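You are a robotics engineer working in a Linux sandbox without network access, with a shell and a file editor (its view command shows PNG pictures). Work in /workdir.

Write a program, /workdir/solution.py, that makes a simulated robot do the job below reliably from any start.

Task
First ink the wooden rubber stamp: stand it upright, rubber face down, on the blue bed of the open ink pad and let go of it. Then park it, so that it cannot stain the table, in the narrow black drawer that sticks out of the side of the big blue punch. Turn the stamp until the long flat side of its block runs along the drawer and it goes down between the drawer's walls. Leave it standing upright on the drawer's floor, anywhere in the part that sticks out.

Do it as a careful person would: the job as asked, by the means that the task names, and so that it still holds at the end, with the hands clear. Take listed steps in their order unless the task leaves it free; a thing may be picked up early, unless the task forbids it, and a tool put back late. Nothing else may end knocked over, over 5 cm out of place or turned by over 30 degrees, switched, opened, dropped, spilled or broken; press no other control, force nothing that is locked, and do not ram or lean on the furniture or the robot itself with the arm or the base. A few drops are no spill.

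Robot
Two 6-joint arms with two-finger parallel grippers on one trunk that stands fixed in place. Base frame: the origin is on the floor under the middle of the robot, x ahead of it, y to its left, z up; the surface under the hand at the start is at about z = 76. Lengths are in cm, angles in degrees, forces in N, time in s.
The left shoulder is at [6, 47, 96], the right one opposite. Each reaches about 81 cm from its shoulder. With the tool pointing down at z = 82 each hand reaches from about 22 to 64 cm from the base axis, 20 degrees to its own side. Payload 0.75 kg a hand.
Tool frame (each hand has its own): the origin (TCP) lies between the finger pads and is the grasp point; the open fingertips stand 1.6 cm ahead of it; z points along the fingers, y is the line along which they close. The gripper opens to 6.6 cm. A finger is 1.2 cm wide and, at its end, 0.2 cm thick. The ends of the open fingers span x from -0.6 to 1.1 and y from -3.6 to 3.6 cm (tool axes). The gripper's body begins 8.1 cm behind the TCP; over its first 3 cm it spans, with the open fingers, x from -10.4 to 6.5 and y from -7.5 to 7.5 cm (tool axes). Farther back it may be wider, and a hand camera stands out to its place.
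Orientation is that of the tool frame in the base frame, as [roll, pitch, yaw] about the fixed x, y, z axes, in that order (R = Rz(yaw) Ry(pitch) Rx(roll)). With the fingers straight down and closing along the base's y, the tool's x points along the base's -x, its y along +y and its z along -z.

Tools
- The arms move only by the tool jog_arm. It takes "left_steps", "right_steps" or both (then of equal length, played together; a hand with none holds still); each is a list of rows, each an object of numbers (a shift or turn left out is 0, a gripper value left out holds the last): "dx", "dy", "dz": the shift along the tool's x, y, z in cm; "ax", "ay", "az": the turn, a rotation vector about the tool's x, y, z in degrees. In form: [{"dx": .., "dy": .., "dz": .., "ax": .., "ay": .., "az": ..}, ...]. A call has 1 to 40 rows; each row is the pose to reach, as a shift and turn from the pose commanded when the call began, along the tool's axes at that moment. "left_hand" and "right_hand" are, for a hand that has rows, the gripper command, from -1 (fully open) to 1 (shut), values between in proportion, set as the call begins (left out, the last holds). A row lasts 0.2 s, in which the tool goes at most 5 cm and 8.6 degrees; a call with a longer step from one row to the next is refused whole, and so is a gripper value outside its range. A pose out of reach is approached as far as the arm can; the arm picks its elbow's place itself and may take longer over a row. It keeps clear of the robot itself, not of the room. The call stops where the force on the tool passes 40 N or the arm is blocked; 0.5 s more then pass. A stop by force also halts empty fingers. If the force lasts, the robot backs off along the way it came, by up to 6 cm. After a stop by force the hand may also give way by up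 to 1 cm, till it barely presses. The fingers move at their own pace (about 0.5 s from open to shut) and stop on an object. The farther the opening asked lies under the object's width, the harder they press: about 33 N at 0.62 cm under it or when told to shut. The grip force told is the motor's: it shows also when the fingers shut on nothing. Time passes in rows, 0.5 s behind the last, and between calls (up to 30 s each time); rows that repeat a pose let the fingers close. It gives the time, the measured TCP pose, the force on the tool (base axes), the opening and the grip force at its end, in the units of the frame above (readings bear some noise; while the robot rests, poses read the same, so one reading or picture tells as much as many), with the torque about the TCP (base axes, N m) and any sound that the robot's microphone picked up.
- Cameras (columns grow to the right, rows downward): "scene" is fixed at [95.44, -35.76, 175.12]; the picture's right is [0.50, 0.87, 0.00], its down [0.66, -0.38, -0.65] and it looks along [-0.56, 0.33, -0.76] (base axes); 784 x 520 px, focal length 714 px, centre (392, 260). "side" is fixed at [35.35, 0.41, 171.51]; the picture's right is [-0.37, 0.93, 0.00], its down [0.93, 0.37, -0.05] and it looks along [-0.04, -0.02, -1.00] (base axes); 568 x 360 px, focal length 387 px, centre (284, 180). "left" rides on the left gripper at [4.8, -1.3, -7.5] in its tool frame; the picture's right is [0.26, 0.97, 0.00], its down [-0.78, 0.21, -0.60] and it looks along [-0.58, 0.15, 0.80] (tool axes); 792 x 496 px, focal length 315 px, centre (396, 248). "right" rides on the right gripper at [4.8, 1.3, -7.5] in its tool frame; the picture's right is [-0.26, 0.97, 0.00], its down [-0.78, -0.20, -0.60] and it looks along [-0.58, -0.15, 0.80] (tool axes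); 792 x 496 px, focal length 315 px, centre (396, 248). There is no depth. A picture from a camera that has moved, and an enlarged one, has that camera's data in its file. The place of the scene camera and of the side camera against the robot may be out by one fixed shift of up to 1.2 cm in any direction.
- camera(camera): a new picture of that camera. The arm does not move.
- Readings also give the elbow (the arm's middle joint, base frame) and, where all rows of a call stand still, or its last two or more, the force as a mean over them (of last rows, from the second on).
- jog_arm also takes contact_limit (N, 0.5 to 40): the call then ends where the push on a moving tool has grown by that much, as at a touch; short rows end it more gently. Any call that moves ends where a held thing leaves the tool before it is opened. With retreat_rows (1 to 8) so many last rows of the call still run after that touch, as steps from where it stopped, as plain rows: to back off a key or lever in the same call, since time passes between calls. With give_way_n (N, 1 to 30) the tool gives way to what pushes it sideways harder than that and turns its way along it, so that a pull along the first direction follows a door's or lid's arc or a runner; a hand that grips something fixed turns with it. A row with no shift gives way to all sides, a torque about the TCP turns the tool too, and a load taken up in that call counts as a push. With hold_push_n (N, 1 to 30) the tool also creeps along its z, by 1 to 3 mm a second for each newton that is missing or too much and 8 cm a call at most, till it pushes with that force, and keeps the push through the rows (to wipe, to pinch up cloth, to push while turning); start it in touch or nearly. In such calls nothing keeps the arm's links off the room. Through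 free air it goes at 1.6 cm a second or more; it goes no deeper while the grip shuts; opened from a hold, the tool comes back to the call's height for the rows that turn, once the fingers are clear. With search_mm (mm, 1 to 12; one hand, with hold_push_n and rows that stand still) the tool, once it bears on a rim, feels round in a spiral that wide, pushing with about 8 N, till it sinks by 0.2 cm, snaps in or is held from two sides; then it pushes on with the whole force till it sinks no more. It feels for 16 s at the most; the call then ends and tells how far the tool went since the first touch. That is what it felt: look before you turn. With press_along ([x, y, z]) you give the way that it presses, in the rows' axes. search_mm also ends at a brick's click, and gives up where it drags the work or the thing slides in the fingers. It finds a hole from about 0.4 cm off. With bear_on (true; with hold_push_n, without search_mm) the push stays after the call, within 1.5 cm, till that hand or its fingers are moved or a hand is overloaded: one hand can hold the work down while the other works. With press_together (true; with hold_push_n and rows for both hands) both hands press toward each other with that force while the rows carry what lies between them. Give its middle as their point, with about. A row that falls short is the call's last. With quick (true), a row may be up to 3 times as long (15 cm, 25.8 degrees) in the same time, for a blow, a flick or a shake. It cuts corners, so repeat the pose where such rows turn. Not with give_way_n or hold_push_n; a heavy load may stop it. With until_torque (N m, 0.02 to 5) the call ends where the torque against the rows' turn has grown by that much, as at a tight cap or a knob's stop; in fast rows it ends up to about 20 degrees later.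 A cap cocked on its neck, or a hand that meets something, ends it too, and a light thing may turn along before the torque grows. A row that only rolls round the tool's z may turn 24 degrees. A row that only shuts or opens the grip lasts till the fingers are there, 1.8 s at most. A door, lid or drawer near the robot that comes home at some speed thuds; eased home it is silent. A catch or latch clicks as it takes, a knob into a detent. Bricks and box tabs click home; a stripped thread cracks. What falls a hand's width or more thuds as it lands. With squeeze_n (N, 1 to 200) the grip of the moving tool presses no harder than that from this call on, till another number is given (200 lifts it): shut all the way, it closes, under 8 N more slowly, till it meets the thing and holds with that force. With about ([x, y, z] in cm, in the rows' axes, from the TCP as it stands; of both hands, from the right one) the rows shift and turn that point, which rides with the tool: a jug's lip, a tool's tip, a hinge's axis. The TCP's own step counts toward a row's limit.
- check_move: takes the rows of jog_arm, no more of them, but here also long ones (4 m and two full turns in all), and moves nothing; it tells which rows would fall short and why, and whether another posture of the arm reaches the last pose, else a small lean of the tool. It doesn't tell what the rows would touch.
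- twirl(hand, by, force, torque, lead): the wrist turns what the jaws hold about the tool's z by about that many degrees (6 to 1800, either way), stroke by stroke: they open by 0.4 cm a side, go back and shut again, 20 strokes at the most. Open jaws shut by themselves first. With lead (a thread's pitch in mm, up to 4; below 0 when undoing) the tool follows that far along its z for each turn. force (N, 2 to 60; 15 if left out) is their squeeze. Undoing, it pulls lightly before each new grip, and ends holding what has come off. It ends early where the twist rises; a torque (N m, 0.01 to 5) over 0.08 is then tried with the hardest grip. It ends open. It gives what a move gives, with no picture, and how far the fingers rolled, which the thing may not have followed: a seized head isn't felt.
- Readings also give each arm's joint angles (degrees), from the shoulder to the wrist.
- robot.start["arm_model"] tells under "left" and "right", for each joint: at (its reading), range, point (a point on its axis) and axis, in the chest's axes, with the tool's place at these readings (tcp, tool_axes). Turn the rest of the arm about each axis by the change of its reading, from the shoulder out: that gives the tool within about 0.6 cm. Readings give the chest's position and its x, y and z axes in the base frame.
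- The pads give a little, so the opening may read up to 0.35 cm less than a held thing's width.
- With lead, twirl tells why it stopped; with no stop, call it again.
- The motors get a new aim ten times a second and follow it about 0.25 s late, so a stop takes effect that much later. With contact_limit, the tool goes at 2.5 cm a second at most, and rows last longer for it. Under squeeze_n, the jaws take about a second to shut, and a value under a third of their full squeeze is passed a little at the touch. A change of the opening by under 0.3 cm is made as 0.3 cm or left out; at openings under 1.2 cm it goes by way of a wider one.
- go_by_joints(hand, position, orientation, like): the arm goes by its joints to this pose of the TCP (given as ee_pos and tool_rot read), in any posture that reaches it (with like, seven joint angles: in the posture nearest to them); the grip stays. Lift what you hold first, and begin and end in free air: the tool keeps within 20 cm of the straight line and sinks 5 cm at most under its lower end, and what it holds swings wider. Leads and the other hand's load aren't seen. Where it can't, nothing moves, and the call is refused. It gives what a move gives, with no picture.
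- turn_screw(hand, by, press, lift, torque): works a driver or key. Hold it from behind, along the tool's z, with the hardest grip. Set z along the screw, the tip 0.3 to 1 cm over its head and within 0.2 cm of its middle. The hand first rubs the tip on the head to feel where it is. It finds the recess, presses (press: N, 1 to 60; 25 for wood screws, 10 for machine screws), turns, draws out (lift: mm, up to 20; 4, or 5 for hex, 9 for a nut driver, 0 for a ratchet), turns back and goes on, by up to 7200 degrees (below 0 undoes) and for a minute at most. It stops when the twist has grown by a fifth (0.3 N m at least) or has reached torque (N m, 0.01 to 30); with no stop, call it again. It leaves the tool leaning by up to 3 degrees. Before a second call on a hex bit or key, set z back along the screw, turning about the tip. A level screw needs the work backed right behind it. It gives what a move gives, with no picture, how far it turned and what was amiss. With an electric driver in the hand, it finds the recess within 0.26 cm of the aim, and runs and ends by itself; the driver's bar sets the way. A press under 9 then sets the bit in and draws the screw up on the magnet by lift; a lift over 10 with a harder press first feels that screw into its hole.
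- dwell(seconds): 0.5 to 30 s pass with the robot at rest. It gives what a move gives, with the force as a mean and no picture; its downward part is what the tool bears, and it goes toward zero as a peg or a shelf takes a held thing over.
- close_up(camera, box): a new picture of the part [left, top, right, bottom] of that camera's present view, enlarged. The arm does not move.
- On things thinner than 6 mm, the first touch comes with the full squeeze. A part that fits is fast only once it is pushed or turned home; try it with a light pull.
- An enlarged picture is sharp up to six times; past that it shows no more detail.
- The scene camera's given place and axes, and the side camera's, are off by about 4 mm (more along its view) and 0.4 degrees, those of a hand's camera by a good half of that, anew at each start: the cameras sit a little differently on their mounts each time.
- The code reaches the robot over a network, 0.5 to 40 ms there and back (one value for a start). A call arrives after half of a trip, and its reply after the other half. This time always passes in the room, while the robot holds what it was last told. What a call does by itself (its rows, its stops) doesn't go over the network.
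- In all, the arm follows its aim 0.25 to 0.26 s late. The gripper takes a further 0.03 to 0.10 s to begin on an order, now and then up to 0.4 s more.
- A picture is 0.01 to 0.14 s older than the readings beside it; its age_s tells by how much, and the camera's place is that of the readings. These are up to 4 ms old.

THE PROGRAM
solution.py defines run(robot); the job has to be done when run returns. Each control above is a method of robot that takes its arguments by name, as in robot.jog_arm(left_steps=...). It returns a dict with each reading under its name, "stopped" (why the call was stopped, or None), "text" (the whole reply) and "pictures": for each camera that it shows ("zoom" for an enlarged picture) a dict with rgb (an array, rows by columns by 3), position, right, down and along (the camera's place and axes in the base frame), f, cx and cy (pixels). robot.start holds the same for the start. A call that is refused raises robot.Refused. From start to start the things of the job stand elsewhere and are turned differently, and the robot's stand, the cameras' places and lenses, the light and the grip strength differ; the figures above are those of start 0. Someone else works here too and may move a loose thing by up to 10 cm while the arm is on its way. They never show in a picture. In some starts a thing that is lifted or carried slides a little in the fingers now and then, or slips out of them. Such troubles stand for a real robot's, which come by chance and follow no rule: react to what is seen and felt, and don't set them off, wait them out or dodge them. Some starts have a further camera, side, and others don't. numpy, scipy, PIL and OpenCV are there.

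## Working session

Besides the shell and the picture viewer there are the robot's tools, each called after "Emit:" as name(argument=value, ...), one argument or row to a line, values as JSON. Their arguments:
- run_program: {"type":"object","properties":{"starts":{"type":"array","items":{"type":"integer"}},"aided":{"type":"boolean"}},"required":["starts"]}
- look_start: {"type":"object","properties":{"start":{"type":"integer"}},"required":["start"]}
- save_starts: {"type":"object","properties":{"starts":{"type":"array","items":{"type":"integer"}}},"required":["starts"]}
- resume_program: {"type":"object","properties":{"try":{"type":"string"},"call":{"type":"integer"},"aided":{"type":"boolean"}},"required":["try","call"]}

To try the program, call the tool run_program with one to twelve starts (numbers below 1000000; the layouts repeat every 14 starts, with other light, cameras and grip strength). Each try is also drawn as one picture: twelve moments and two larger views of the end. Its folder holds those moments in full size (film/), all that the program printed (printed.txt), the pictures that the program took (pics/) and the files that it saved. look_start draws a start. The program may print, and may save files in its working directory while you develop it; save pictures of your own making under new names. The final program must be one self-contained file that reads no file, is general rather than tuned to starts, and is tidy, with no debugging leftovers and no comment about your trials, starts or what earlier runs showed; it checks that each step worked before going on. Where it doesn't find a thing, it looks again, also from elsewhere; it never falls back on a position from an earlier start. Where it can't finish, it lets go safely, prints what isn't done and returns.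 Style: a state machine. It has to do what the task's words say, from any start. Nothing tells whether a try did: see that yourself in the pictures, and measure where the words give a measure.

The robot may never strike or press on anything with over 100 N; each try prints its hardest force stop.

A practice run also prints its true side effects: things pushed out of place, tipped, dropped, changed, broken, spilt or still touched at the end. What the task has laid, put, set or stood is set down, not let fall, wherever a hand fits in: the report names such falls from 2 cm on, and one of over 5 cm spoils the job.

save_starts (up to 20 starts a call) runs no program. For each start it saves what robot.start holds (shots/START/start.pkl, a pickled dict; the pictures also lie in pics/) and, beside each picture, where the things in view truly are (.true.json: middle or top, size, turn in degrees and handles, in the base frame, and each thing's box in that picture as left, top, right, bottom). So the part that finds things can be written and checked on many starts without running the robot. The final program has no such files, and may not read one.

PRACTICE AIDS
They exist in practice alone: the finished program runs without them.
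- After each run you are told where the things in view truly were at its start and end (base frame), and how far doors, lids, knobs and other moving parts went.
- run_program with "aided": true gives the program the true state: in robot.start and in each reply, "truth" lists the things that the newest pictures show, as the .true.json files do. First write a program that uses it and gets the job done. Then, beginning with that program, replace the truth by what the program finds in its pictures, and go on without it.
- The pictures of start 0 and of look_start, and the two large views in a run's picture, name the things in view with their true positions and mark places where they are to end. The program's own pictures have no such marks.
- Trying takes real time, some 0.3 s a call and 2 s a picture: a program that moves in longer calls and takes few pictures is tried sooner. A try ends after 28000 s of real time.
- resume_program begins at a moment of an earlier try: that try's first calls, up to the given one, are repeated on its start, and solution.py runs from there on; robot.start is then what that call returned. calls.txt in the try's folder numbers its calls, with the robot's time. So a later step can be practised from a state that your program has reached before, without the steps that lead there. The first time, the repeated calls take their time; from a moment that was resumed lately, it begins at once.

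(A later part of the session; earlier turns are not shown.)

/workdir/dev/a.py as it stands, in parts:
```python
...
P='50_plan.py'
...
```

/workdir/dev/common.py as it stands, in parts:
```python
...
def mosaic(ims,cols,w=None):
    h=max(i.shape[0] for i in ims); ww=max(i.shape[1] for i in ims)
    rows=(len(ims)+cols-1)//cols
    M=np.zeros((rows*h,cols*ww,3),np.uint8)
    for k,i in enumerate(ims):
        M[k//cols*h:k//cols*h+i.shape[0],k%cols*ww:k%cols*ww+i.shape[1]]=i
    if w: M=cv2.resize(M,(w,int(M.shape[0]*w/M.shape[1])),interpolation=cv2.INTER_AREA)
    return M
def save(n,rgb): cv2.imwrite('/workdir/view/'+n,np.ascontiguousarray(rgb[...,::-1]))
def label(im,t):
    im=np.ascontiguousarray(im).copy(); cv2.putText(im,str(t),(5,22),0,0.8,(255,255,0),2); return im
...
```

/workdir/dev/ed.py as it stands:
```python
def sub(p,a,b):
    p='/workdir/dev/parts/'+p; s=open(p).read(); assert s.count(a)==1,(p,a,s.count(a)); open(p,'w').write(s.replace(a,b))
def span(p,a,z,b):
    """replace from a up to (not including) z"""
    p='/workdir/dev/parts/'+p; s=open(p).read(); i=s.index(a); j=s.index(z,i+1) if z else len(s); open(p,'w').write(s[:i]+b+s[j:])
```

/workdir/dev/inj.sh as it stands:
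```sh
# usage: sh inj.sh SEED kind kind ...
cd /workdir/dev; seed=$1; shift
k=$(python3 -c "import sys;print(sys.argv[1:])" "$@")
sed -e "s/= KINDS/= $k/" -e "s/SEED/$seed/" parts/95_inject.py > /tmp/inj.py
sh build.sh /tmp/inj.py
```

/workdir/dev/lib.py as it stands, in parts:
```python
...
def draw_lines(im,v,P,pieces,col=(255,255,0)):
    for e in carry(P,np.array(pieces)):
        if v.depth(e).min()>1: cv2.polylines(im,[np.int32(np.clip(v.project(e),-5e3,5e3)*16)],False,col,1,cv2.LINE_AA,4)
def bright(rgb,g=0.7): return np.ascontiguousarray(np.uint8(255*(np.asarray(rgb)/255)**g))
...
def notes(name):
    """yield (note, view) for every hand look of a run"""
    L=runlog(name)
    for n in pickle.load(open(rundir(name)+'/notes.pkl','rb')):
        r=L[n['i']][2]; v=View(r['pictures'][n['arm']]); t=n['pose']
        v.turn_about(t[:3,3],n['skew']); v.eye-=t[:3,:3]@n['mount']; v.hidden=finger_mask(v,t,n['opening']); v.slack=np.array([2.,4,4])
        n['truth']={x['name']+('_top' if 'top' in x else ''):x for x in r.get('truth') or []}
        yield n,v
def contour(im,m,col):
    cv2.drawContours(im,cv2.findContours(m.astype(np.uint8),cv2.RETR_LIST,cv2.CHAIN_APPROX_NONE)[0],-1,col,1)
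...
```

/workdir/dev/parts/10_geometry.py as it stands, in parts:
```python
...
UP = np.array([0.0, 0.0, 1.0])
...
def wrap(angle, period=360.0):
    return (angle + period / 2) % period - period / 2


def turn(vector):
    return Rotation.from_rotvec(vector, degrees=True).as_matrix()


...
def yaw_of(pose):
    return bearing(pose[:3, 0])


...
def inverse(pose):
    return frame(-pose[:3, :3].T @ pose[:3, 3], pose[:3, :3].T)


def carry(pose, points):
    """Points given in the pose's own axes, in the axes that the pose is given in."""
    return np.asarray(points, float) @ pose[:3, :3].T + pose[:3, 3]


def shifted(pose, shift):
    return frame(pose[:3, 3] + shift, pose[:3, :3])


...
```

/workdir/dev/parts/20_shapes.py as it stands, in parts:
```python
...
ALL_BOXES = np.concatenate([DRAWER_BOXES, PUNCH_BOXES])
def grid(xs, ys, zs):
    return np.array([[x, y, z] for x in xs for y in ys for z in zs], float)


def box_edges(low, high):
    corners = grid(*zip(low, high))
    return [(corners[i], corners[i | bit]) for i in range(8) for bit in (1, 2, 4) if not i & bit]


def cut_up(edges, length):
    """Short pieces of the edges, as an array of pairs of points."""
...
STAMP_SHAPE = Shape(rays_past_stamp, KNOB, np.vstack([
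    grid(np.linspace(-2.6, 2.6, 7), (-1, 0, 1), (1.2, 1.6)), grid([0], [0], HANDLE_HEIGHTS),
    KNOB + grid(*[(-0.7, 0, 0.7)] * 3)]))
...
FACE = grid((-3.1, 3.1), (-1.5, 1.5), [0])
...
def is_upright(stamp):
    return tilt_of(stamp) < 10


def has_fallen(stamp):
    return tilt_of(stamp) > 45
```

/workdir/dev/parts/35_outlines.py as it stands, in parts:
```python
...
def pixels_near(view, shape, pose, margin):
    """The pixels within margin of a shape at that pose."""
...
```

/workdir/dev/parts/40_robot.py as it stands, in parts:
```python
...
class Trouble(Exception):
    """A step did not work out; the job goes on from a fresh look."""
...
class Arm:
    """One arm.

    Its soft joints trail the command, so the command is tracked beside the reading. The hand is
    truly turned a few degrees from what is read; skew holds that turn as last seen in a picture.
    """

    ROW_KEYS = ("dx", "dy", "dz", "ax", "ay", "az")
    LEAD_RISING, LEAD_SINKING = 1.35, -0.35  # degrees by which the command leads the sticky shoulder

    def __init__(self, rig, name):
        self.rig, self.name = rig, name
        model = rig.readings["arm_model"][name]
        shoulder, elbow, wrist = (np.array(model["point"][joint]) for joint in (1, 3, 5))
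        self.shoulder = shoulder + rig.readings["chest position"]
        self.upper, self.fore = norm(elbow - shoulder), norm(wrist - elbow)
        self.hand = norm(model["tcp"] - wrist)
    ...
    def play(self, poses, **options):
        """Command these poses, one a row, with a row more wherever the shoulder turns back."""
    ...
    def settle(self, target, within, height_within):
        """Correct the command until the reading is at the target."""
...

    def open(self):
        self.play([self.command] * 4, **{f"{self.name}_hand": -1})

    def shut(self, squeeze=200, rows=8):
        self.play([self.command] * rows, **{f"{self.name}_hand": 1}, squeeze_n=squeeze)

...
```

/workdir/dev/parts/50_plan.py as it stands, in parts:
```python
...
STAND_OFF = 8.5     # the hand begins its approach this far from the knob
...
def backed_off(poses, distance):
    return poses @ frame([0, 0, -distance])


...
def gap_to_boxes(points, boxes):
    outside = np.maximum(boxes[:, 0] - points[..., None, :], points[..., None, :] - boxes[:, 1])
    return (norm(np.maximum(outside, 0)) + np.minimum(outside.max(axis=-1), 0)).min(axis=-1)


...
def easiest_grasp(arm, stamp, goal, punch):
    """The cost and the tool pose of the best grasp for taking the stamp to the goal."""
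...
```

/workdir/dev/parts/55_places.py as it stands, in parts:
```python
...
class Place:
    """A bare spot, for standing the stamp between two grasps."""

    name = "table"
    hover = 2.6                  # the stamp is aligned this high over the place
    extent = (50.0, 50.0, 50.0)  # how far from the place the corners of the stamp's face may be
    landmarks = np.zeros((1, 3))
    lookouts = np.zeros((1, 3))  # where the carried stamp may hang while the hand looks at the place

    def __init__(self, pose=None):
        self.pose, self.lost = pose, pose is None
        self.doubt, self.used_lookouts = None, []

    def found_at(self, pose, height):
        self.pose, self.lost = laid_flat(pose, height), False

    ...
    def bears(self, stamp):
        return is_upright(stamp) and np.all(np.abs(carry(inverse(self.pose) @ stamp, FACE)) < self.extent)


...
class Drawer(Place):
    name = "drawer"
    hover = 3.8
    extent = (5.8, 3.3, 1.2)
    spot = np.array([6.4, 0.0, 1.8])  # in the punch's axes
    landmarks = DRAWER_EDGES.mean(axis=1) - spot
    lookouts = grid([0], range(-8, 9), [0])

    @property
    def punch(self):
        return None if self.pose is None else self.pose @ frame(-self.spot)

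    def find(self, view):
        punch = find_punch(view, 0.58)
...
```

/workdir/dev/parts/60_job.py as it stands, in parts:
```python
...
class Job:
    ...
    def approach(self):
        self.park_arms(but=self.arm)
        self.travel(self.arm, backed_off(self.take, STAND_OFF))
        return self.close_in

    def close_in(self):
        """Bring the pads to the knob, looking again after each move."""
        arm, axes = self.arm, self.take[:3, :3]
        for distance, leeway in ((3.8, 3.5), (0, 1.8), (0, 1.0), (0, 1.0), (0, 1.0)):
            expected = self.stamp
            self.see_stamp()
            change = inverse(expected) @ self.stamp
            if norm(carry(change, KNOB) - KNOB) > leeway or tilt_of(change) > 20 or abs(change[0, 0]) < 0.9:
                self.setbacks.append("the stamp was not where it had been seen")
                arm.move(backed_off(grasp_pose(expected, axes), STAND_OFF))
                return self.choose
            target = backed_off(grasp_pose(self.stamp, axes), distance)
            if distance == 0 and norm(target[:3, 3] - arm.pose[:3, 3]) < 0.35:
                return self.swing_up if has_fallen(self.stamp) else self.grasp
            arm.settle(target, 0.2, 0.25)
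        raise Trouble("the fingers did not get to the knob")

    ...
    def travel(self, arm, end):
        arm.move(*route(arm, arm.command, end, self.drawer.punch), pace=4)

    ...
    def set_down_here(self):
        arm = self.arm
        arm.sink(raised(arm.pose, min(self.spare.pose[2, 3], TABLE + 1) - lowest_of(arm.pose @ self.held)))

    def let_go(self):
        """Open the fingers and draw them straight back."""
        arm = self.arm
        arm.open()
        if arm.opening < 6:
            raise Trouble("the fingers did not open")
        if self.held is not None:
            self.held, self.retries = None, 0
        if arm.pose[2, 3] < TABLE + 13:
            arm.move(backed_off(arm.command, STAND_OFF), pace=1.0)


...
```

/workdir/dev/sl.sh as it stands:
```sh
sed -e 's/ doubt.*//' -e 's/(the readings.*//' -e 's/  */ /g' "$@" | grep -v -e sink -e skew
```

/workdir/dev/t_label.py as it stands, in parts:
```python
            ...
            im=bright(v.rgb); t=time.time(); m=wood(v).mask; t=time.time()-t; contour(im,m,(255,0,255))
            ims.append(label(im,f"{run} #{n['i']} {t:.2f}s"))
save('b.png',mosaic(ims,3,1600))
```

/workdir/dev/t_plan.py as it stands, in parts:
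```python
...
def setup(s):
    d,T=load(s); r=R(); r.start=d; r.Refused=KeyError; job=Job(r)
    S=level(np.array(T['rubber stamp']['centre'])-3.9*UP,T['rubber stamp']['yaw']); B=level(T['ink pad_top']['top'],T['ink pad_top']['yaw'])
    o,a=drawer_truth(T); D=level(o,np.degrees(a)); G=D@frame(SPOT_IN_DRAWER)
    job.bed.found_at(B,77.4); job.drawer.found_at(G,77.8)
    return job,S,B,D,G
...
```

Emit:
run_program(
  starts=[32,33,34,35,36,37,38,39],
  aided=true,
)

```text
start 32: the program ran to its end; ended at 264 s after 165 calls; force stops 1, the hardest at 40 N; side effects: none; picture: runs/019_start32/film.png
truly, at the start (base frame, cm): rubber stamp middle [39.0, -7.0, 79.9], turned -90.0 degrees; ink pad top [27.4, 7.0, 77.4], turned -165.0 degrees; punch drawer top [54.2, 23.4, 77.8], turned -90.0 degrees; ink pad middle [28.4, 3.5, 76.8], turned -165.0 degrees; sponge middle [31.0, -22.0, 77.6]; upper rubber roller middle [62.0, -13.0, 85.1], turned to -0.0 degrees (shut 0.0, open 360.0); chad drawer middle [54.2, 21.9, 78.2], slid to 12.0 (shut 0.0, open 12.0); punch lever middle [60.0, 36.0, 101.9], turned to -0.0 degrees (shut 0.0, open 62.0); lower rubber roller middle [62.0, -13.0, 80.7], turned to -0.0 degrees (shut 0.0, open 360.0); coil punch middle [50.0, 36.0, 81.6], turned -90.0 degrees; coil roller middle [64.0, -13.0, 81.6], turned -90.0 degrees; roller switch middle [70.0, -24.0, 87.9], turned to -13.0 degrees (shut -13.0, open 13.0)
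truly, at the end (base frame, cm): rubber stamp middle [54.4, 10.8, 81.7], turned -90.0 degrees; ink pad top [27.4, 7.0, 77.4], turned -164.0 degrees; punch drawer top [54.2, 23.4, 77.8], turned -90.0 degrees; punch lever middle [60.0, 36.0, 101.9], turned to -0.0 degrees (shut 0.0, open 62.0); coil punch middle [50.0, 36.0, 81.6], turned -90.0 degrees; sponge middle [31.0, -22.0, 77.6]; chad drawer middle [54.2, 21.9, 78.2], slid to 12.0 (shut 0.0, open 12.0); binding coil middle [51.5, 75.2, 77.8], turned -93.0 degrees; shoe box middle [51.3, 77.2, 81.6], turned -93.0 degrees; binding coil middle [51.1, 79.5, 77.8], turned -93.0 degrees
truly, parts that move: upper rubber roller turns from 0 (shut) to 360 (open) degrees: -0 at the start, -0 to -0 on the way, -0 at the end; chad drawer slides from 0 (shut) to 120 (open) mm: 120 at the start, 120 to 120 on the way, 120 at the end; punch lever turns from 0 (shut) to 62 (open) degrees: -0 at the start, -0 to -0 on the way, -0 at the end; lower rubber roller turns from 0 (shut) to 360 (open) degrees: -0 at the start, -0 to -0 on the way, -0 at the end; roller switch turns from -13 (shut) to 13 (open) degrees: -13 at the start, -13 to -13 on the way, -13 at the end
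END inked True parked True {'the stamp is not in the fingers': 1, 'the hand camera did not show the stamp': 1, 'stopped in row 1 (left hand): the force on t': 1, 'no grasp brings the stamp to its place': 1, 'stopped in row 28 (left hand): the held thin': 1}
['tip2', 'k=6', 'tip@280']

start 33: the program ran to its end; ended at 174 s after 133 calls; force stops 0; side effects: none; picture: runs/019_start33/film.png
truly, at the start (base frame, cm): rubber stamp middle [44.0, -7.0, 79.9], turned -90.0 degrees; ink pad top [44.8, 10.0, 77.4], turned 109.0 degrees; punch drawer top [59.2, 23.4, 77.8], turned -90.0 degrees; sponge middle [36.0, -22.0, 77.6]; ink pad middle [41.4, 8.8, 76.8], turned 109.0 degrees; chad drawer middle [59.2, 21.9, 78.2], slid to 12.0 (shut 0.0, open 12.0); upper rubber roller middle [67.0, -13.0, 85.1], turned to -0.0 degrees (shut 0.0, open 360.0); lower rubber roller middle [67.0, -13.0, 80.7], turned to -0.0 degrees (shut 0.0, open 360.0); coil punch middle [55.0, 36.0, 81.6], turned -90.0 degrees; punch lever middle [65.0, 36.0, 101.9], turned to -0.0 degrees (shut 0.0, open 62.0); coil roller middle [69.0, -13.0, 81.6], turned -90.0 degrees; roller switch middle [75.0, -24.0, 87.9], turned to -13.0 degrees (shut -13.0, open 13.0)
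truly, at the end (base frame, cm): rubber stamp middle [59.8, 11.2, 81.7], turned -91.0 degrees; ink pad top [44.8, 10.0, 77.4], turned 109.0 degrees; punch drawer top [59.2, 23.4, 77.8], turned -90.0 degrees; sponge middle [36.0, -22.0, 77.6]; coil punch middle [55.0, 36.0, 81.6], turned -90.0 degrees; punch lever middle [65.0, 36.0, 101.9], turned to -0.0 degrees (shut 0.0, open 62.0); chad drawer middle [59.2, 21.9, 78.2], slid to 12.0 (shut 0.0, open 12.0); shoe box middle [56.3, 77.2, 81.6], turned -93.0 degrees
truly, parts that move: chad drawer slides from 0 (shut) to 120 (open) mm: 120 at the start, 120 to 120 on the way, 120 at the end; upper rubber roller turns from 0 (shut) to 360 (open) degrees: -0 at the start, -0 to -0 on the way, -0 at the end; lower rubber roller turns from 0 (shut) to 360 (open) degrees: -0 at the start, -0 to -0 on the way, -0 at the end; punch lever turns from 0 (shut) to 62 (open) degrees: -0 at the start, -0 to -0 on the way, -0 at the end; roller switch turns from -13 (shut) to 13 (open) degrees: -13 at the start, -13 to -13 on the way, -13 at the end
END inked True parked True {'the stamp is not in the fingers': 1}
['drop1', 'k=7']

start 34: the program ran to its end; ended at 113 s after 93 calls; force stops 0; side effects: none; picture: runs/019_start34/film.png
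truly, at the start (base frame, cm): rubber stamp middle [22.6, -39.6, 79.9], turned -135.0 degrees; ink pad top [29.3, -22.1, 77.4], turned 147.0 degrees; punch drawer top [54.9, -28.8, 77.8], turned -135.0 degrees; upper rubber roller middle [34.6, -60.1, 85.1], turned to -0.0 degrees (shut 0.0, open 360.0); lower rubber roller middle [34.6, -60.1, 80.7], turned to -0.0 degrees (shut 0.0, open 360.0); coil roller middle [36.1, -61.5, 81.6], turned -135.0 degrees; ink pad middle [27.3, -25.2, 76.8], turned 147.0 degrees; roller switch middle [32.5, -73.5, 87.9], turned to -13.0 degrees (shut -13.0, open 13.0); chad drawer middle [53.8, -29.9, 78.2], slid to 12.0 (shut 0.0, open 12.0)
truly, at the end (base frame, cm): rubber stamp middle [46.7, -37.2, 81.7], turned 44.0 degrees; ink pad top [29.2, -22.1, 77.4], turned 147.0 degrees; punch drawer top [54.9, -28.8, 77.8], turned -135.0 degrees; upper rubber roller middle [34.6, -60.1, 85.1], turned to -0.0 degrees (shut 0.0, open 360.0); lower rubber roller middle [34.6, -60.1, 80.7], turned to -0.0 degrees (shut 0.0, open 360.0); coil roller middle [36.1, -61.5, 81.6], turned -135.0 degrees; roller switch middle [32.5, -73.5, 87.9], turned to -13.0 degrees (shut -13.0, open 13.0); ink pad middle [27.3, -25.1, 76.8], turned 147.0 degrees; chad drawer middle [53.9, -29.8, 78.2], slid to 11.9 (shut 0.0, open 12.0); punch lever middle [67.9, -24.0, 101.9], turned to -0.0 degrees (shut 0.0, open 62.0); glue stick middle [67.9, -59.4, 80.8], turned -135.0 degrees; coil roller cord middle [50.7, -79.1, 77.1]
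truly, parts that move: upper rubber roller turns from 0 (shut) to 360 (open) degrees: -0 at the start, -0 to -0 on the way, -0 at the end; lower rubber roller turns from 0 (shut) to 360 (open) degrees: -0 at the start, -0 to -0 on the way, -0 at the end; roller switch turns from -13 (shut) to 13 (open) degrees: -13 at the start, -13 to -13 on the way, -13 at the end; chad drawer slides from 0 (shut) to 120 (open) mm: 120 at the start, 119 to 120 on the way, 119 at the end; punch lever turns from 0 (shut) to 62 (open) degrees: -0 at the start, -0 to -0 on the way, -0 at the end
END inked True parked True {'the stamp is not in the fingers': 1}
['drop1', 'k=7']

start 35: the program ran to its end; ended at 126 s after 98 calls; force stops 0; side effects: none; picture: runs/019_start35/film.png
truly, at the start (base frame, cm): rubber stamp middle [39.0, -7.0, 79.9], turned -90.0 degrees; ink pad top [26.6, 2.0, 77.4], turned -3.0 degrees; punch drawer top [54.2, 23.4, 77.8], turned -90.0 degrees; sponge middle [31.0, -22.0, 77.6]; upper rubber roller middle [62.0, -13.0, 85.1], turned to -0.0 degrees (shut 0.0, open 360.0); lower rubber roller middle [62.0, -13.0, 80.7], turned to -0.0 degrees (shut 0.0, open 360.0); punch lever middle [60.0, 36.0, 101.9], turned to -0.0 degrees (shut 0.0, open 62.0); roller switch middle [70.0, -24.0, 87.9], turned to -13.0 degrees (shut -13.0, open 13.0); coil roller middle [64.0, -13.0, 81.6], turned -90.0 degrees; chad drawer middle [54.2, 21.9, 78.2], slid to 12.0 (shut 0.0, open 12.0); coil punch middle [50.0, 36.0, 81.6], turned -90.0 degrees; ink pad middle [26.8, 5.6, 76.8], turned -3.0 degrees
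truly, at the end (base frame, cm): rubber stamp middle [54.2, 12.6, 81.7], turned 90.0 degrees; ink pad top [26.6, 2.0, 77.4], turned -3.0 degrees; punch drawer top [54.2, 23.4, 77.8], turned -90.0 degrees; punch lever middle [60.0, 36.0, 101.9], turned to -0.0 degrees (shut 0.0, open 62.0); coil punch middle [50.0, 36.0, 81.6], turned -90.0 degrees; sponge middle [31.0, -22.0, 77.6]; chad drawer middle [54.2, 21.9, 78.2], slid to 12.0 (shut 0.0, open 12.0); shoe box middle [51.3, 77.2, 81.6], turned -93.0 degrees
truly, parts that move: upper rubber roller turns from 0 (shut) to 360 (open) degrees: -0 at the start, -0 to -0 on the way, -0 at the end; lower rubber roller turns from 0 (shut) to 360 (open) degrees: -0 at the start, -0 to -0 on the way, -0 at the end; punch lever turns from 0 (shut) to 62 (open) degrees: -0 at the start, -0 to -0 on the way, -0 at the end; roller switch turns from -13 (shut) to 13 (open) degrees: -13 at the start, -13 to -13 on the way, -13 at the end; chad drawer slides from 0 (shut) to 120 (open) mm: 120 at the start, 120 to 120 on the way, 120 at the end
END inked True parked True {'the stamp is not in the fingers': 1, 'the stamp was not where it had been seen': 1}
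['drop2', 'k=2']

start 36: the program ran to its end; ended at 279 s after 196 calls; force stops 2, the hardest at 42 N; side effects: none; picture: runs/019_start36/film.png
truly, at the start (base frame, cm): rubber stamp middle [39.0, -7.0, 79.9], turned -90.0 degrees; ink pad top [40.0, 10.7, 77.4], turned -150.0 degrees; punch drawer top [54.2, 23.4, 77.8], turned -90.0 degrees; punch lever middle [60.0, 36.0, 101.9], turned to -0.0 degrees (shut 0.0, open 62.0); sponge middle [31.0, -22.0, 77.6]; ink pad middle [41.8, 7.6, 76.8], turned -150.0 degrees; coil punch middle [50.0, 36.0, 81.6], turned -90.0 degrees; chad drawer middle [54.2, 21.9, 78.2], slid to 12.0 (shut 0.0, open 12.0); upper rubber roller middle [62.0, -13.0, 85.1], turned to -0.0 degrees (shut 0.0, open 360.0); lower rubber roller middle [62.0, -13.0, 80.7], turned to -0.0 degrees (shut 0.0, open 360.0)
truly, at the end (base frame, cm): rubber stamp middle [54.3, 11.5, 81.7], turned 89.0 degrees; ink pad top [40.1, 10.5, 77.4], turned -150.0 degrees; punch drawer top [54.2, 23.4, 77.8], turned -90.0 degrees; coil punch middle [50.0, 36.0, 81.6], turned -90.0 degrees; punch lever middle [60.0, 36.0, 101.9], turned to -0.0 degrees (shut 0.0, open 62.0); sponge middle [31.0, -22.0, 77.6]; binding coil middle [50.7, 70.9, 77.8], turned -93.0 degrees; chad drawer middle [54.2, 21.9, 78.2], slid to 12.0 (shut 0.0, open 12.0); binding coil middle [51.5, 75.2, 77.8], turned -93.0 degrees; shoe box middle [51.3, 77.2, 81.6], turned -93.0 degrees
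truly, parts that move: punch lever turns from 0 (shut) to 62 (open) degrees: -0 at the start, -0 to -0 on the way, -0 at the end; chad drawer slides from 0 (shut) to 120 (open) mm: 120 at the start, 120 to 120 on the way, 120 at the end; upper rubber roller turns from 0 (shut) to 360 (open) degrees: -0 at the start, -0 to -0 on the way, -0 at the end; lower rubber roller turns from 0 (shut) to 360 (open) degrees: -0 at the start, -0 to -0 on the way, -0 at the end; roller switch turns from -13 (shut) to 13 (open) degrees: -13 at the start, -13 to -13 on the way, -13 at the end
END inked True parked True {'the stamp is not in the fingers': 1, 'stopped in row 3 (left hand): the force on t': 1, 'the left arm fell short': 2, 'stopped in row 1 (left hand): the force on t': 1, 'the stamp was not where it had been seen': 1, 'the ink pad was out of reach with that grasp': 1}
['drop1', 'k=6']

start 37: the program ran to its end; ended at 1078 s after 542 calls; force stops 11, the hardest at 46 N; side effects: stamp tipped; picture: runs/019_start37/film.png
truly, at the start (base frame, cm): rubber stamp middle [39.0, -12.0, 79.9], turned -90.0 degrees; ink pad top [31.9, -0.3, 77.4], turned 51.0 degrees; punch drawer top [54.2, 18.4, 77.8], turned -90.0 degrees; ink pad middle [29.1, 2.0, 76.8], turned 51.0 degrees; sponge middle [31.0, -27.0, 77.6]; chad drawer middle [54.2, 16.9, 78.2], slid to 12.0 (shut 0.0, open 12.0); punch lever middle [60.0, 31.0, 101.9], turned to -0.0 degrees (shut 0.0, open 62.0); upper rubber roller middle [62.0, -18.0, 85.1], turned to -0.0 degrees (shut 0.0, open 360.0); coil punch middle [50.0, 31.0, 81.6], turned -90.0 degrees; lower rubber roller middle [62.0, -18.0, 80.7], turned to -0.0 degrees (shut 0.0, open 360.0); roller switch middle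 [69.9, -29.0, 87.9], turned to -13.0 degrees (shut -13.0, open 13.0); coil roller middle [64.0, -18.0, 81.6], turned -90.0 degrees
truly, at the end (base frame, cm): rubber stamp middle [34.8, 9.5, 78.2], turned 128.0 degrees; ink pad top [31.9, -0.3, 77.4], turned 51.0 degrees; punch drawer top [54.1, 18.4, 77.8], turned -90.0 degrees; sponge middle [31.0, -27.0, 77.6]; punch lever middle [60.0, 31.0, 101.9], turned to -0.0 degrees (shut 0.0, open 62.0); coil punch middle [50.0, 31.1, 81.6], turned -90.0 degrees; shoe box middle [51.3, 72.2, 81.6], turned -93.0 degrees; roller switch middle [69.9, -29.0, 87.9], turned to -13.0 degrees (shut -13.0, open 13.0); chad drawer middle [54.1, 17.0, 78.2], slid to 12.0 (shut 0.0, open 12.0); upper rubber roller middle [62.0, -18.0, 85.1], turned to -0.0 degrees (shut 0.0, open 360.0)
truly, parts that move: chad drawer slides from 0 (shut) to 120 (open) mm: 120 at the start, 120 to 120 on the way, 120 at the end; punch lever turns from 0 (shut) to 62 (open) degrees: -0 at the start, -0 to -0 on the way, -0 at the end; upper rubber roller turns from 0 (shut) to 360 (open) degrees: -0 at the start, -0 to -0 on the way, -0 at the end; lower rubber roller turns from 0 (shut) to 360 (open) degrees: -0 at the start, -0 to -0 on the way, -0 at the end; roller switch turns from -13 (shut) to 13 (open) degrees: -13 at the start, -13 to -13 on the way, -13 at the end
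END inked True parked False {'the stamp is not in the fingers': 1, 'the left arm fell short': 8, 'stopped in row 7 (left hand): the arm was bl': 1, 'stopped in row 9 (left hand): the force on t': 1, 'stopped in row 1 (left hand): the force on t': 1, 'stopped in row 3 (left hand): the force on t': 1, 'stopped in row 2 (left hand): the force on t': 4, 'stopped in row 8 (left hand): the force on t': 
['tip2', 'k=4', 'tip@305']

start 38: the program ran to its end; ended at 516 s after 252 calls; force stops 0; side effects: stamp tipped; stamp was dropped, not set down; picture: runs/019_start38/film.png
truly, at the start (base frame, cm): rubber stamp middle [44.0, -12.0, 79.9], turned -90.0 degrees; ink pad top [47.6, 5.2, 77.4], turned 108.0 degrees; punch drawer top [59.2, 18.4, 77.8], turned -90.0 degrees; sponge middle [36.0, -27.0, 77.6]; ink pad middle [44.1, 4.1, 76.8], turned 108.0 degrees; chad drawer middle [59.2, 16.9, 78.2], slid to 12.0 (shut 0.0, open 12.0); punch lever middle [65.0, 31.0, 101.9], turned to -0.0 degrees (shut 0.0, open 62.0); upper rubber roller middle [67.0, -18.0, 85.1], turned to -0.0 degrees (shut 0.0, open 360.0); coil punch middle [55.0, 31.0, 81.6], turned -90.0 degrees; lower rubber roller middle [67.0, -18.0, 80.7], turned to -0.0 degrees (shut 0.0, open 360.0); coil roller middle [69.0, -18.0, 81.6], turned -90.0 degrees
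truly, at the end (base frame, cm): rubber stamp middle [51.3, -5.2, 77.6], turned 118.0 degrees; ink pad top [47.6, 5.2, 77.4], turned 108.0 degrees; sponge middle [36.0, -27.0, 77.6]; coil punch middle [55.0, 31.0, 81.6], turned -90.0 degrees; punch lever middle [65.0, 31.0, 101.9], turned to -0.0 degrees (shut 0.0, open 62.0); binding coil middle [56.5, 70.2, 77.8], turned -93.0 degrees; shoe box middle [56.3, 72.2, 81.6], turned -93.0 degrees; binding coil middle [56.1, 74.5, 77.8], turned -93.0 degrees
truly, parts that move: chad drawer slides from 0 (shut) to 120 (open) mm: 120 at the start, 120 to 120 on the way, 120 at the end; punch lever turns from 0 (shut) to 62 (open) degrees: -0 at the start, -0 to -0 on the way, -0 at the end; upper rubber roller turns from 0 (shut) to 360 (open) degrees: -0 at the start, -0 to -0 on the way, -0 at the end; lower rubber roller turns from 0 (shut) to 360 (open) degrees: -0 at the start, -0 to -0 on the way, -0 at the end; roller switch turns from -13 (shut) to 13 (open) degrees: -13 at the start, -13 to -13 on the way, -13 at the end
END inked True parked False {'the stamp is not in the fingers': 1, 'no grasp brings the stamp to its place': 20}
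['tip2', 'k=7', 'tip@131']

start 39: the program ran to its end; ended at 118 s after 93 calls; force stops 0; side effects: none; picture: runs/019_start39/film.png
truly, at the start (base frame, cm): rubber stamp middle [39.0, -12.0, 79.9], turned -90.0 degrees; ink pad top [32.2, -1.3, 77.4], turned 28.0 degrees; punch drawer top [54.2, 18.4, 77.8], turned -90.0 degrees; sponge middle [31.0, -27.0, 77.6]; ink pad middle [30.5, 1.9, 76.8], turned 28.0 degrees; upper rubber roller middle [62.0, -18.0, 85.1], turned to -0.0 degrees (shut 0.0, open 360.0); chad drawer middle [54.2, 16.9, 78.2], slid to 12.0 (shut 0.0, open 12.0); lower rubber roller middle [62.0, -18.0, 80.7], turned to -0.0 degrees (shut 0.0, open 360.0); coil punch middle [50.0, 31.0, 81.6], turned -90.0 degrees; punch lever middle [60.0, 31.0, 101.9], turned to -0.0 degrees (shut 0.0, open 62.0); coil roller middle [64.0, -18.0, 81.6], turned -90.0 degrees; roller switch middle [69.9, -29.0, 87.9], turned to -13.0 degrees (shut -13.0, open 13.0)
truly, at the end (base frame, cm): rubber stamp middle [54.4, 6.8, 81.7], turned -89.0 degrees; ink pad top [32.2, -1.3, 77.4], turned 28.0 degrees; punch drawer top [54.2, 18.4, 77.8], turned -90.0 degrees; sponge middle [31.0, -27.0, 77.6]; punch lever middle [60.0, 31.0, 101.9], turned to -0.0 degrees (shut 0.0, open 62.0); coil punch middle [50.0, 31.0, 81.6], turned -90.0 degrees; shoe box middle [51.3, 72.2, 81.6], turned -93.0 degrees; chad drawer middle [54.2, 16.9, 78.2], slid to 12.0 (shut 0.0, open 12.0); roller switch middle [69.9, -29.0, 87.9], turned to -13.0 degrees (shut -13.0, open 13.0)
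truly, parts that move: upper rubber roller turns from 0 (shut) to 360 (open) degrees: -0 at the start, -0 to -0 on the way, -0 at the end; chad drawer slides from 0 (shut) to 120 (open) mm: 120 at the start, 120 to 120 on the way, 120 at the end; lower rubber roller turns from 0 (shut) to 360 (open) degrees: -0 at the start, -0 to -0 on the way, -0 at the end; punch lever turns from 0 (shut) to 62 (open) degrees: -0 at the start, -0 to -0 on the way, -0 at the end; roller switch turns from -13 (shut) to 13 (open) degrees: -13 at the start, -13 to -13 on the way, -13 at the end
END inked True parked True {'the stamp is not in the fingers': 1}
['drop1', 'k=6']
```

```bash
cd /workdir/dev; cat > cl.py <<'E'
import sys,re,glob
def show(run,lim=60,frm='INJECT'):
    L=open(glob.glob(f'/workdir/runs/{run}*')[0]+'/log.txt').read().split('\n')
    out=[];on=not any(frm in l for l in L);plans=[];last=None
    for l in L:
        l=re.sub(r' +',' ',l)
        if frm in l: on=True
        if not on: continue
        if l.startswith(' plan'): plans.append(l); continue
        if plans:
            out[-1]+=' '+' '.join(p.split()[1][0]+p.split()[2] for p in plans)+' |'+min(plans,key=lambda p:float(p.split()[2])); plans=[]
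        if re.match(r'[A-Z_]+$',l): out.append(l); continue
        m=re.match(r' #(\d+) (camera|close_up) (\w+) true (\[.*?\]) (\S+) (\S+)',l)
        if m and out:
            if m.group(4,6)!=last: out[-1]+=f' #{m[1]}{m[4].replace(" ","")}y{m[5][:-2]}t{m[6]}'
            last=m.group(4,6); continue
        if l.startswith(' held') and out and out[-1].startswith('GRASP'): out[-1]+=l
        if 'TROUBLE' in l: out[-1]+=' !!'+l[18:85]
        m=re.search(r'#(\d+) .*?(row \d+: [^)]*\)[^)]*|leant on[^\']*)',l)
        if m and 'STOPPED' not in l and out: out[-1]+=f' <#{m[1]} {m[2][:70]}>'
    txt=''
    for o in out: txt+=('\n' if o.startswith(('SURVEY','CHOOSE','GRASP','PUT_BACK')) or len(txt.split('\n')[-1])>150 else ' ')+o
    print('\n'.join(txt.split('\n')[:lim]))
for a in sys.argv[1:]:
    r,_,n=a.partition(':'); print('==',r); show(r,int(n or 30))
E
python3 cl.py 019_start32:22 019_start36:26 019_start37:16 019_start38:5
```

```text
== 019_start32
 ALIGN !!the stamp is not in the fingers') RECOVER
SURVEY #57[44.1,11.2,77.6]y-111t89
CHOOSE l31.8 l6.7 l6.5 l6.2 l6.2 l6.4 r364.4 r318.3 r318.1 r317.4 r317.3 r317.6 | plan left 6.2 heading -30 lean 10 APPROACH CLOSE_IN #60[43.1,11.5,77.6]y-111t89 #63[38.8,13.1,77.6]y-111t89 !!the hand camera did not show the stamp')
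RECOVER
SURVEY
CHOOSE l45.3 l29.4 l28.6 l31.1 l29.1 l28.0 r374.7 r338.1 r337.9 r338.7 r337.1 r337.4 | plan left 28.0 heading -30 lean 5 APPROACH CLOSE_IN !!stopped in row 1 (left hand): the force on the tool passed its limi
RECOVER
SURVEY
CHOOSE l59.3 l42.9 l42.8 l42.7 l42.3 l42.6 r388.6 r389.7 r389.4 r388.6 r388.6 r388.9 | plan left 42.3 heading -30 lean 10 !!no grasp brings the stamp to its place')
RECOVER
SURVEY
CHOOSE l45.3 l30.7 l29.8 l34.6 l30.6 l29.2 r349.3 r345.2 r344.9 r344.0 r344.1 r344.3 | plan left 29.2 heading -40 lean 15 APPROACH CLOSE_IN SWING_UP !!stopped in row 28 (left hand): the held thing left the tool; the co
RECOVER
SURVEY #104[41.0,11.6,79.9]y-60t0
CHOOSE l4.4 r47.4 | plan left 4.4 heading 40 lean 35 APPROACH CLOSE_IN
GRASP #134[41.1,11.5,79.9]y-60t0 held [ 0.26 0.05 -0.34] axis [-0.58 0.01 -0.82] open 2.72 TRANSFER ALIGN #139[46.2,9.9,86.3]y-88t1 #141[54.2,11.7,86.2]y-89t1
LOWER #159[54.5,10.8,81.7]y-90t1 RELEASE CHECK #162[54.4,10.8,81.7]y-90t0 WITHDRAW
== 019_start36
 ALIGN !!the stamp is not in the fingers') RECOVER
SURVEY #21[35.6,14.7,78.3]y-134t109
CHOOSE l37.4 l41.1 l38.1 l59.9 l91.9 r279.1 r279.2 r279.1 r280.3 r279.6 | plan left 37.4 heading -60 lean 20 APPROACH CLOSE_IN !!stopped in row 3 (left hand): the force on the tool passed its limi
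RECOVER
SURVEY #33[35.8,14.5,78.3]y-132t109
CHOOSE l34.5 l38.8 l44.9 l54.6 l95.5 r249.3 r249.4 r249.3 r250.5 r249.8 | plan left 34.5 heading -60 lean 20 APPROACH CLOSE_IN #46[36.0,14.0,78.2]y-141t107 !!the left arm fell short')
RECOVER
SURVEY #51[36.1,14.0,78.2]y-141t107
CHOOSE l23.0 l29.8 l27.8 l49.7 l108.2 r248.3 r248.4 r248.3 r249.5 r248.8 | plan left 23.0 heading -60 lean 20 APPROACH !!the left arm fell short') RECOVER
SURVEY
CHOOSE l14.4 l19.4 l20.3 l41.7 l97.9 r210.8 r210.9 r210.8 r212.0 r211.3 | plan left 14.4 heading -60 lean 20 APPROACH CLOSE_IN #72[36.2,13.8,78.2]y-144t107 !!stopped in row 1 (left hand): the force on the tool passed its limi
RECOVER
SURVEY #83[36.3,13.8,78.2]y-145t107
CHOOSE l5.6 l53.0 l44.4 l10.0 l9.3 r88.9 r101.6 r140.7 r62.0 r63.3 | plan left 5.6 heading -80 lean 5 APPROACH CLOSE_IN
CHOOSE l9.2 l19.9 l17.3 l28.3 l93.7 r117.9 r118.0 r117.9 r119.1 r146.3 | plan left 9.2 heading -70 lean 5 APPROACH CLOSE_IN SWING_UP
GRASP #106[38.1,11.6,81.7]y-156t51 held [-0.04 0.01 0.57] axis [ 0.79 -0.06 -0.62] open 2.92 TRANSFER
PUT_BACK
SURVEY #127[40.3,-7.9,79.9]y72t0
CHOOSE l2.4 r4.6 | plan left 2.4 heading -70 lean 35 APPROACH CLOSE_IN
GRASP #138[40.5,-7.9,79.9]y72t0 held [-0.08 -0.05 -0.47] axis [-0.59 0.01 -0.81] open 2.69 TRANSFER ALIGN #143[45.5,12.9,85.4]y27t2 #146[40.0,10.1,83.5]y29t0
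LOWER #157[40.1,10.2,81.3]y29t0 RELEASE CHECK #160[40.1,10.1,81.3]y29t0
CHOOSE l4.7 r98.3 | plan left 4.7 heading -60 lean 20 APPROACH CLOSE_IN
GRASP held [ 0.34 0.02 -0.54] axis [-0.33 0. -0.95] open 2.67 TRANSFER ALIGN #173[51.4,12.7,85.4]y89t2 #175[54.1,11.8,85.4]y89t1 LOWER #190[54.2,11.6,81.7]y89t1
RELEASE CHECK #193[54.3,11.5,81.7]y89t0 WITHDRAW
== 019_start37
 ALIGN !!the stamp is not in the fingers') RECOVER
SURVEY #58[34.8,9.5,78.2]y128t108
CHOOSE l107.8 l31.6 l29.2 l31.7 l30.9 l28.3 r120.7 r77.2 r59.8 r59.2 r58.9 r58.8 | plan left 28.3 heading -70 lean 15 APPROACH CLOSE_IN !!the left arm fell short')
RECOVER !!stopped in row 7 (left hand): the arm was blocked (hand on somethin RECOVER
SURVEY
CHOOSE l107.6 l31.4 l29.1 l31.6 l30.9 l28.2 r121.3 r78.6 r59.6 r59.0 r58.7 r58.6 | plan left 28.2 heading -70 lean 15 APPROACH CLOSE_IN !!the left arm fell short')
RECOVER !!stopped in row 9 (left hand): the force on the tool passed its limi RECOVER
SURVEY
CHOOSE l108.8 l31.4 l29.0 l31.6 l30.9 l28.1 r117.8 r71.4 r59.4 r58.8 r58.4 r58.4 | plan left 28.1 heading -70 lean 15 APPROACH CLOSE_IN !!stopped in row 1 (left hand): the force on the tool passed its limi
RECOVER
SURVEY
CHOOSE l108.4 l31.6 l29.4 l31.8 l30.7 l28.9 r115.5 r64.6 r61.6 r60.9 r60.6 r60.5 | plan left 28.9 heading -70 lean 15 APPROACH CLOSE_IN !!the left arm fell short')
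RECOVER !!stopped in row 3 (left hand): the force on the tool passed its limi RECOVER
SURVEY
CHOOSE l107.8 l31.4 l29.1 l31.6 l30.9 l28.2 r120.7 r77.4 r59.6 r59.0 r58.7 r58.6 | plan left 28.2 heading -70 lean 15 APPROACH CLOSE_IN !!stopped in row 2 (left hand): the force on the tool passed its limi
RECOVER
== 019_start38
 ALIGN !!the stamp is not in the fingers') RECOVER
SURVEY #60[51.3,-5.2,77.6]y118t89
CHOOSE l316.6 l316.5 l317.5 l316.9 l316.6 l316.5 r272.5 r70.8 r61.8 r175.9 r120.4 r47.8 | plan right 47.8 heading 20 lean 55 !!no grasp brings the stamp to its place')
RECOVER
SURVEY
```

```bash
cd /workdir/dev; sh sl.sh ../runs/019_start37/log.txt | sed -e 's/ pad \[.*//' | awk '/INJECT/{f=1} f' | grep -v "plan " | cut -c1-230 | sed -n 8,32p;  sh sl.sh ../runs/019_start32/log.txt | sed -e 's/ pad \[.*//' | awk '/INJECT/{f=1} f' | grep -v "plan " | cut -c1-200 | sed -n 8,22p; python3 - <<'E'
from lib import *
ims=[]
for run,ids in (('019_start37',range(60,70)),('019_start32',(60,63)),('019_start36',range(23,30))):
    k=0
    for n,v in notes(run):
        if n['i'] in ids and k<2:
            k+=1; im=bright(v.rgb); contour(im,pixels_near(v,STAMP_SHAPE,n['stamp'],0),(255,255,0))
            for b in ALL_BOXES: draw_lines(im,v,n['punch'],cut_up(box_edges(*b),.15),(0,255,0))
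            ims.append(label(im,f"{run} #{n['i']}"))
save('b.png',mosaic(ims,2,1400))
E
```

```text
 #59 close_up scene true [34.8, 9.5, 78.2] 128.0 108
 find_stamp None
 #60 close_up scene true [34.8, 9.5, 78.2] 128.0 108
 find_stamp None
 #61 close_up scene true [34.8, 9.5, 78.2] 128.0 108
 find_stamp None
 #62 close_up scene true [34.8, 9.5, 78.2] 128.0 108
 find_stamp None
 #63 close_up scene true [34.8, 9.5, 78.2] 128.0 108
 find_stamp None
 #64 close_up scene true [34.8, 9.5, 78.2] 128.0 108
 find_stamp None
 #65 close_up scene true [34.8, 9.5, 78.2] 128.0 108
 find_stamp None
 #66 close_up scene true [34.8, 9.5, 78.2] 128.0 108
 find_stamp None
 #67 close_up scene true [34.8, 9.5, 78.2] 128.0 108
 find_stamp None
 #68 camera side true [34.8, 9.5, 78.2] 128.0 108
 find_stamp None
 #69 close_up side true [34.8, 9.5, 78.2] 128.0 108
 find_stamp [36.04 6.15 80.4 ] y-42 t116.9 share 0.72 cover 0.86 shown 1.00
CHOOSE
APPROACH
CLOSE_IN
 #58 close_up scene true [44.1, 11.2, 77.6] -111.0 89
 find_stamp [48.07 9.35 78.13] y71 t94.9 share 0.68 cover 0.97 shown 1.00
CHOOSE
APPROACH
CLOSE_IN
 #60 camera left true [43.1, 11.5, 77.6] -111.0 89
 follow [47.33 9.85 77.18] y67 t87.3 share 0.99 cover 1.00 shown 1.00
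 #63 camera left true [38.8, 13.1, 77.6] -111.0 89
 follow None
 find_stamp None
 TROUBLE Trouble('the hand camera did not show the stamp')
RECOVER
SURVEY
 #67 camera scene true [38.8, 13.1, 77.6] -111.0 89
 find_stamp None
```

View /workdir/view/b.png

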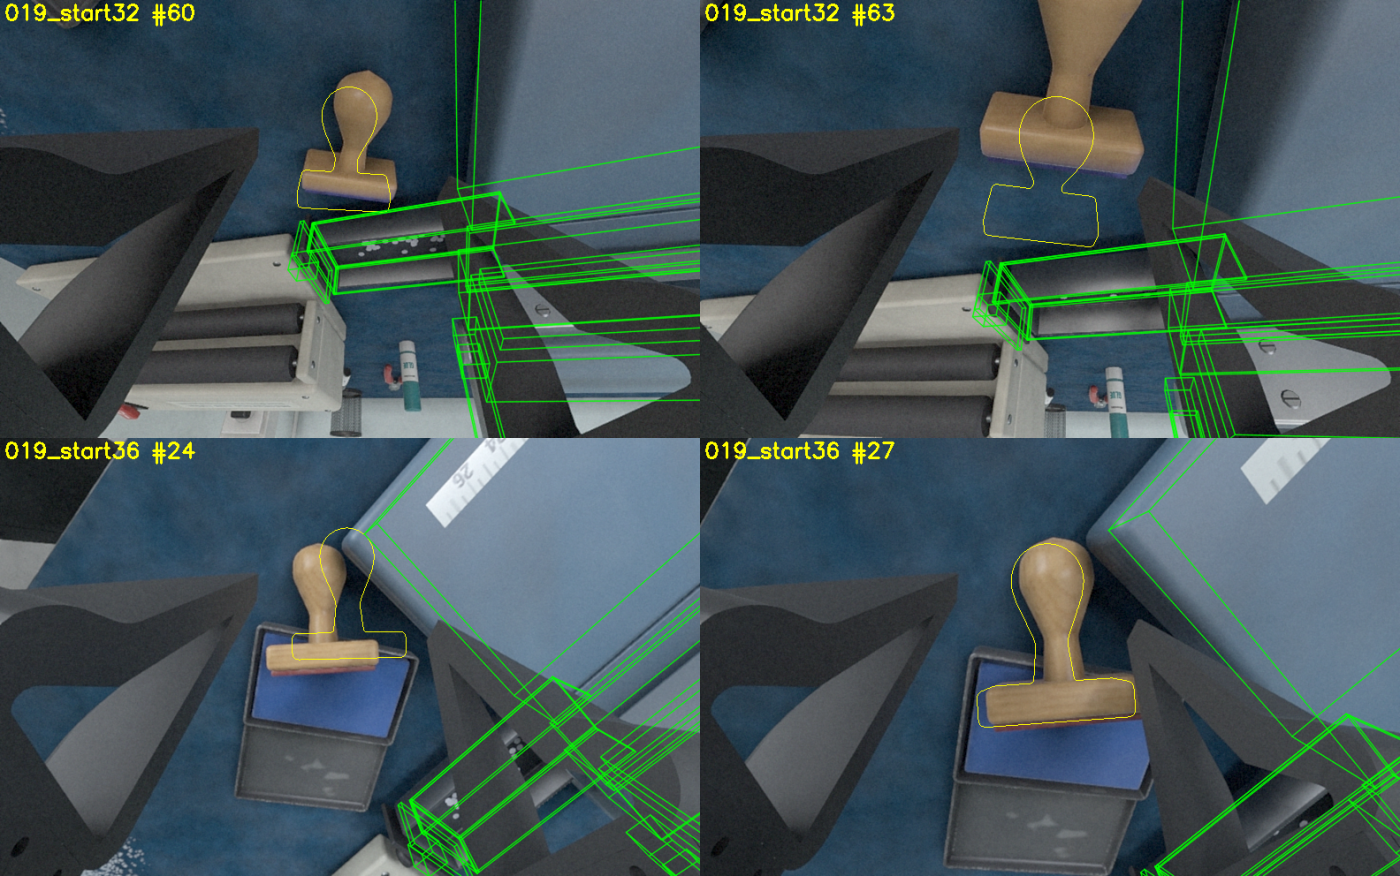

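```bash
cd /workdir/dev; cat > t_moved.py <<'E'
from t_plan import *
ROLLER=np.array([[[13,1.5,0],[49,18,11]]])
def free(pts,D,m): 
    q=carry(inverse(D),pts)*[1,1,0]+[0,0,2]
    return min(gap_to_boxes(q,ALL_BOXES).min(),gap_to_boxes(q,ROLLER).min())>m and pts[:,0].min()>18.5
def one(s):
    job,S,B,D,G=setup(s); rng=np.random.default_rng(s); bad=[]; n=0; cs=[]
    def best(A,Z): return min(easiest_grasp(arm,A,Z,D)[0] for arm in job.rig.arms)
    for r in (6,10):
      for a in range(0,360,45):
        d=turn(a*UP)@[r,0,0]
        S2=shifted(S,d); B2=shifted(B,d)
        if free(carry(S2,FACE),D,.5):
            c=best(S2,B); cs.append(c)
            if c>18: bad.append(f'S{r}@{a}:{c:.0f}')
        if free(carry(B2,grid((-5.5,0,5.5),(-3.5,3.5,10.5),[0])),D,.5):
            c=best(S,B2),best(B2,G); cs.append(max(c))
            if max(c)>18: bad.append(f'B{r}@{a}:{c[0]:.0f}/{c[1]:.0f}')
    return f'{s} n={len(cs)} X={sum(c>40 for c in cs)} '+' '.join(bad)
if __name__=='__main__':
    with Pool(2) as P: print('\n'.join(P.map(one,range(14))))
E
export OMP_NUM_THREADS=1 OPENBLAS_NUM_THREADS=1; time python3 t_moved.py
```

```text
0 n=22 X=0 
1 n=23 X=0 
2 n=26 X=0 
3 n=25 X=0 
4 n=25 X=0 
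5 n=24 X=0 
6 n=16 X=0 
7 n=25 X=0 
8 n=22 X=0 
9 n=25 X=0 
10 n=23 X=0 B10@270:1/27
11 n=23 X=0 
12 n=26 X=0 
13 n=25 X=0 
real	2m24.742s
user	3m47.275s
sys	0m22.675s
```

```bash
cd /workdir/dev; cat > a.py <<'E'
from ed import *
R='40_robot.py'; J='60_job.py'; P='50_plan.py'
span(R,'    def open(self):','    def shut(','''    def open(self, width=WIDEST):
        self.play([self.command] * 4, **{f"{self.name}_hand": 1 - 2 * width / self.WIDEST})
        if self.opening < width - 0.5:
            raise Trouble("the fingers did not open")

''')
sub(R,'''    LEAD_RISING,''','''    WIDEST, NARROW = 6.6, 4.7                # openings of the fingers
    LEAD_RISING,''')
span(J,'''        arm = self.arm
        arm.open()
        if arm.opening < 6:''','''        if self.held is not None:
            self.held, self.retries''','''        arm = self.arm
        if arm.opening < arm.NARROW - 0.5:
            arm.open()
''')
sub(J,'''        self.travel(self.arm, backed_off(self.take, STAND_OFF))
''','''        self.travel(self.arm, backed_off(self.take, STAND_OFF))
        self.arm.open()
''')
sub(J,'''            arm.settle(target, 0.2, 0.25)
''','''            if distance == 0 and has_fallen(self.stamp):
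                arm.open(arm.NARROW)
            arm.settle(target, 0.2, 0.25)
''')
L='55_places.py'
sub(L,'''    landmarks = np.zeros((1, 3))
''','''    leeway = 90.0                # how far its block may be turned from the place's long side
    landmarks = np.zeros((1, 3))
''')
sub(L,'''        return is_upright(stamp) and np.all(np.abs(carry(inverse(self.pose) @ stamp, FACE)) < self.extent)
''','''        local = inverse(self.pose) @ stamp
        return (is_upright(local) and abs(wrap(yaw_of(local), 180)) <= self.leeway
                and np.all(np.abs(carry(local, FACE)) < self.extent))
''')
sub(L,'''    extent = (5.8, 3.3, 1.2)
''','''    extent = (5.8, 3.3, 1.2)
    leeway = 12.0
''')
E
python3 a.py; sh inj.sh 0 drop1 drop2 tip1 tip2
```

```text
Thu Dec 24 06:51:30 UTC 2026
```

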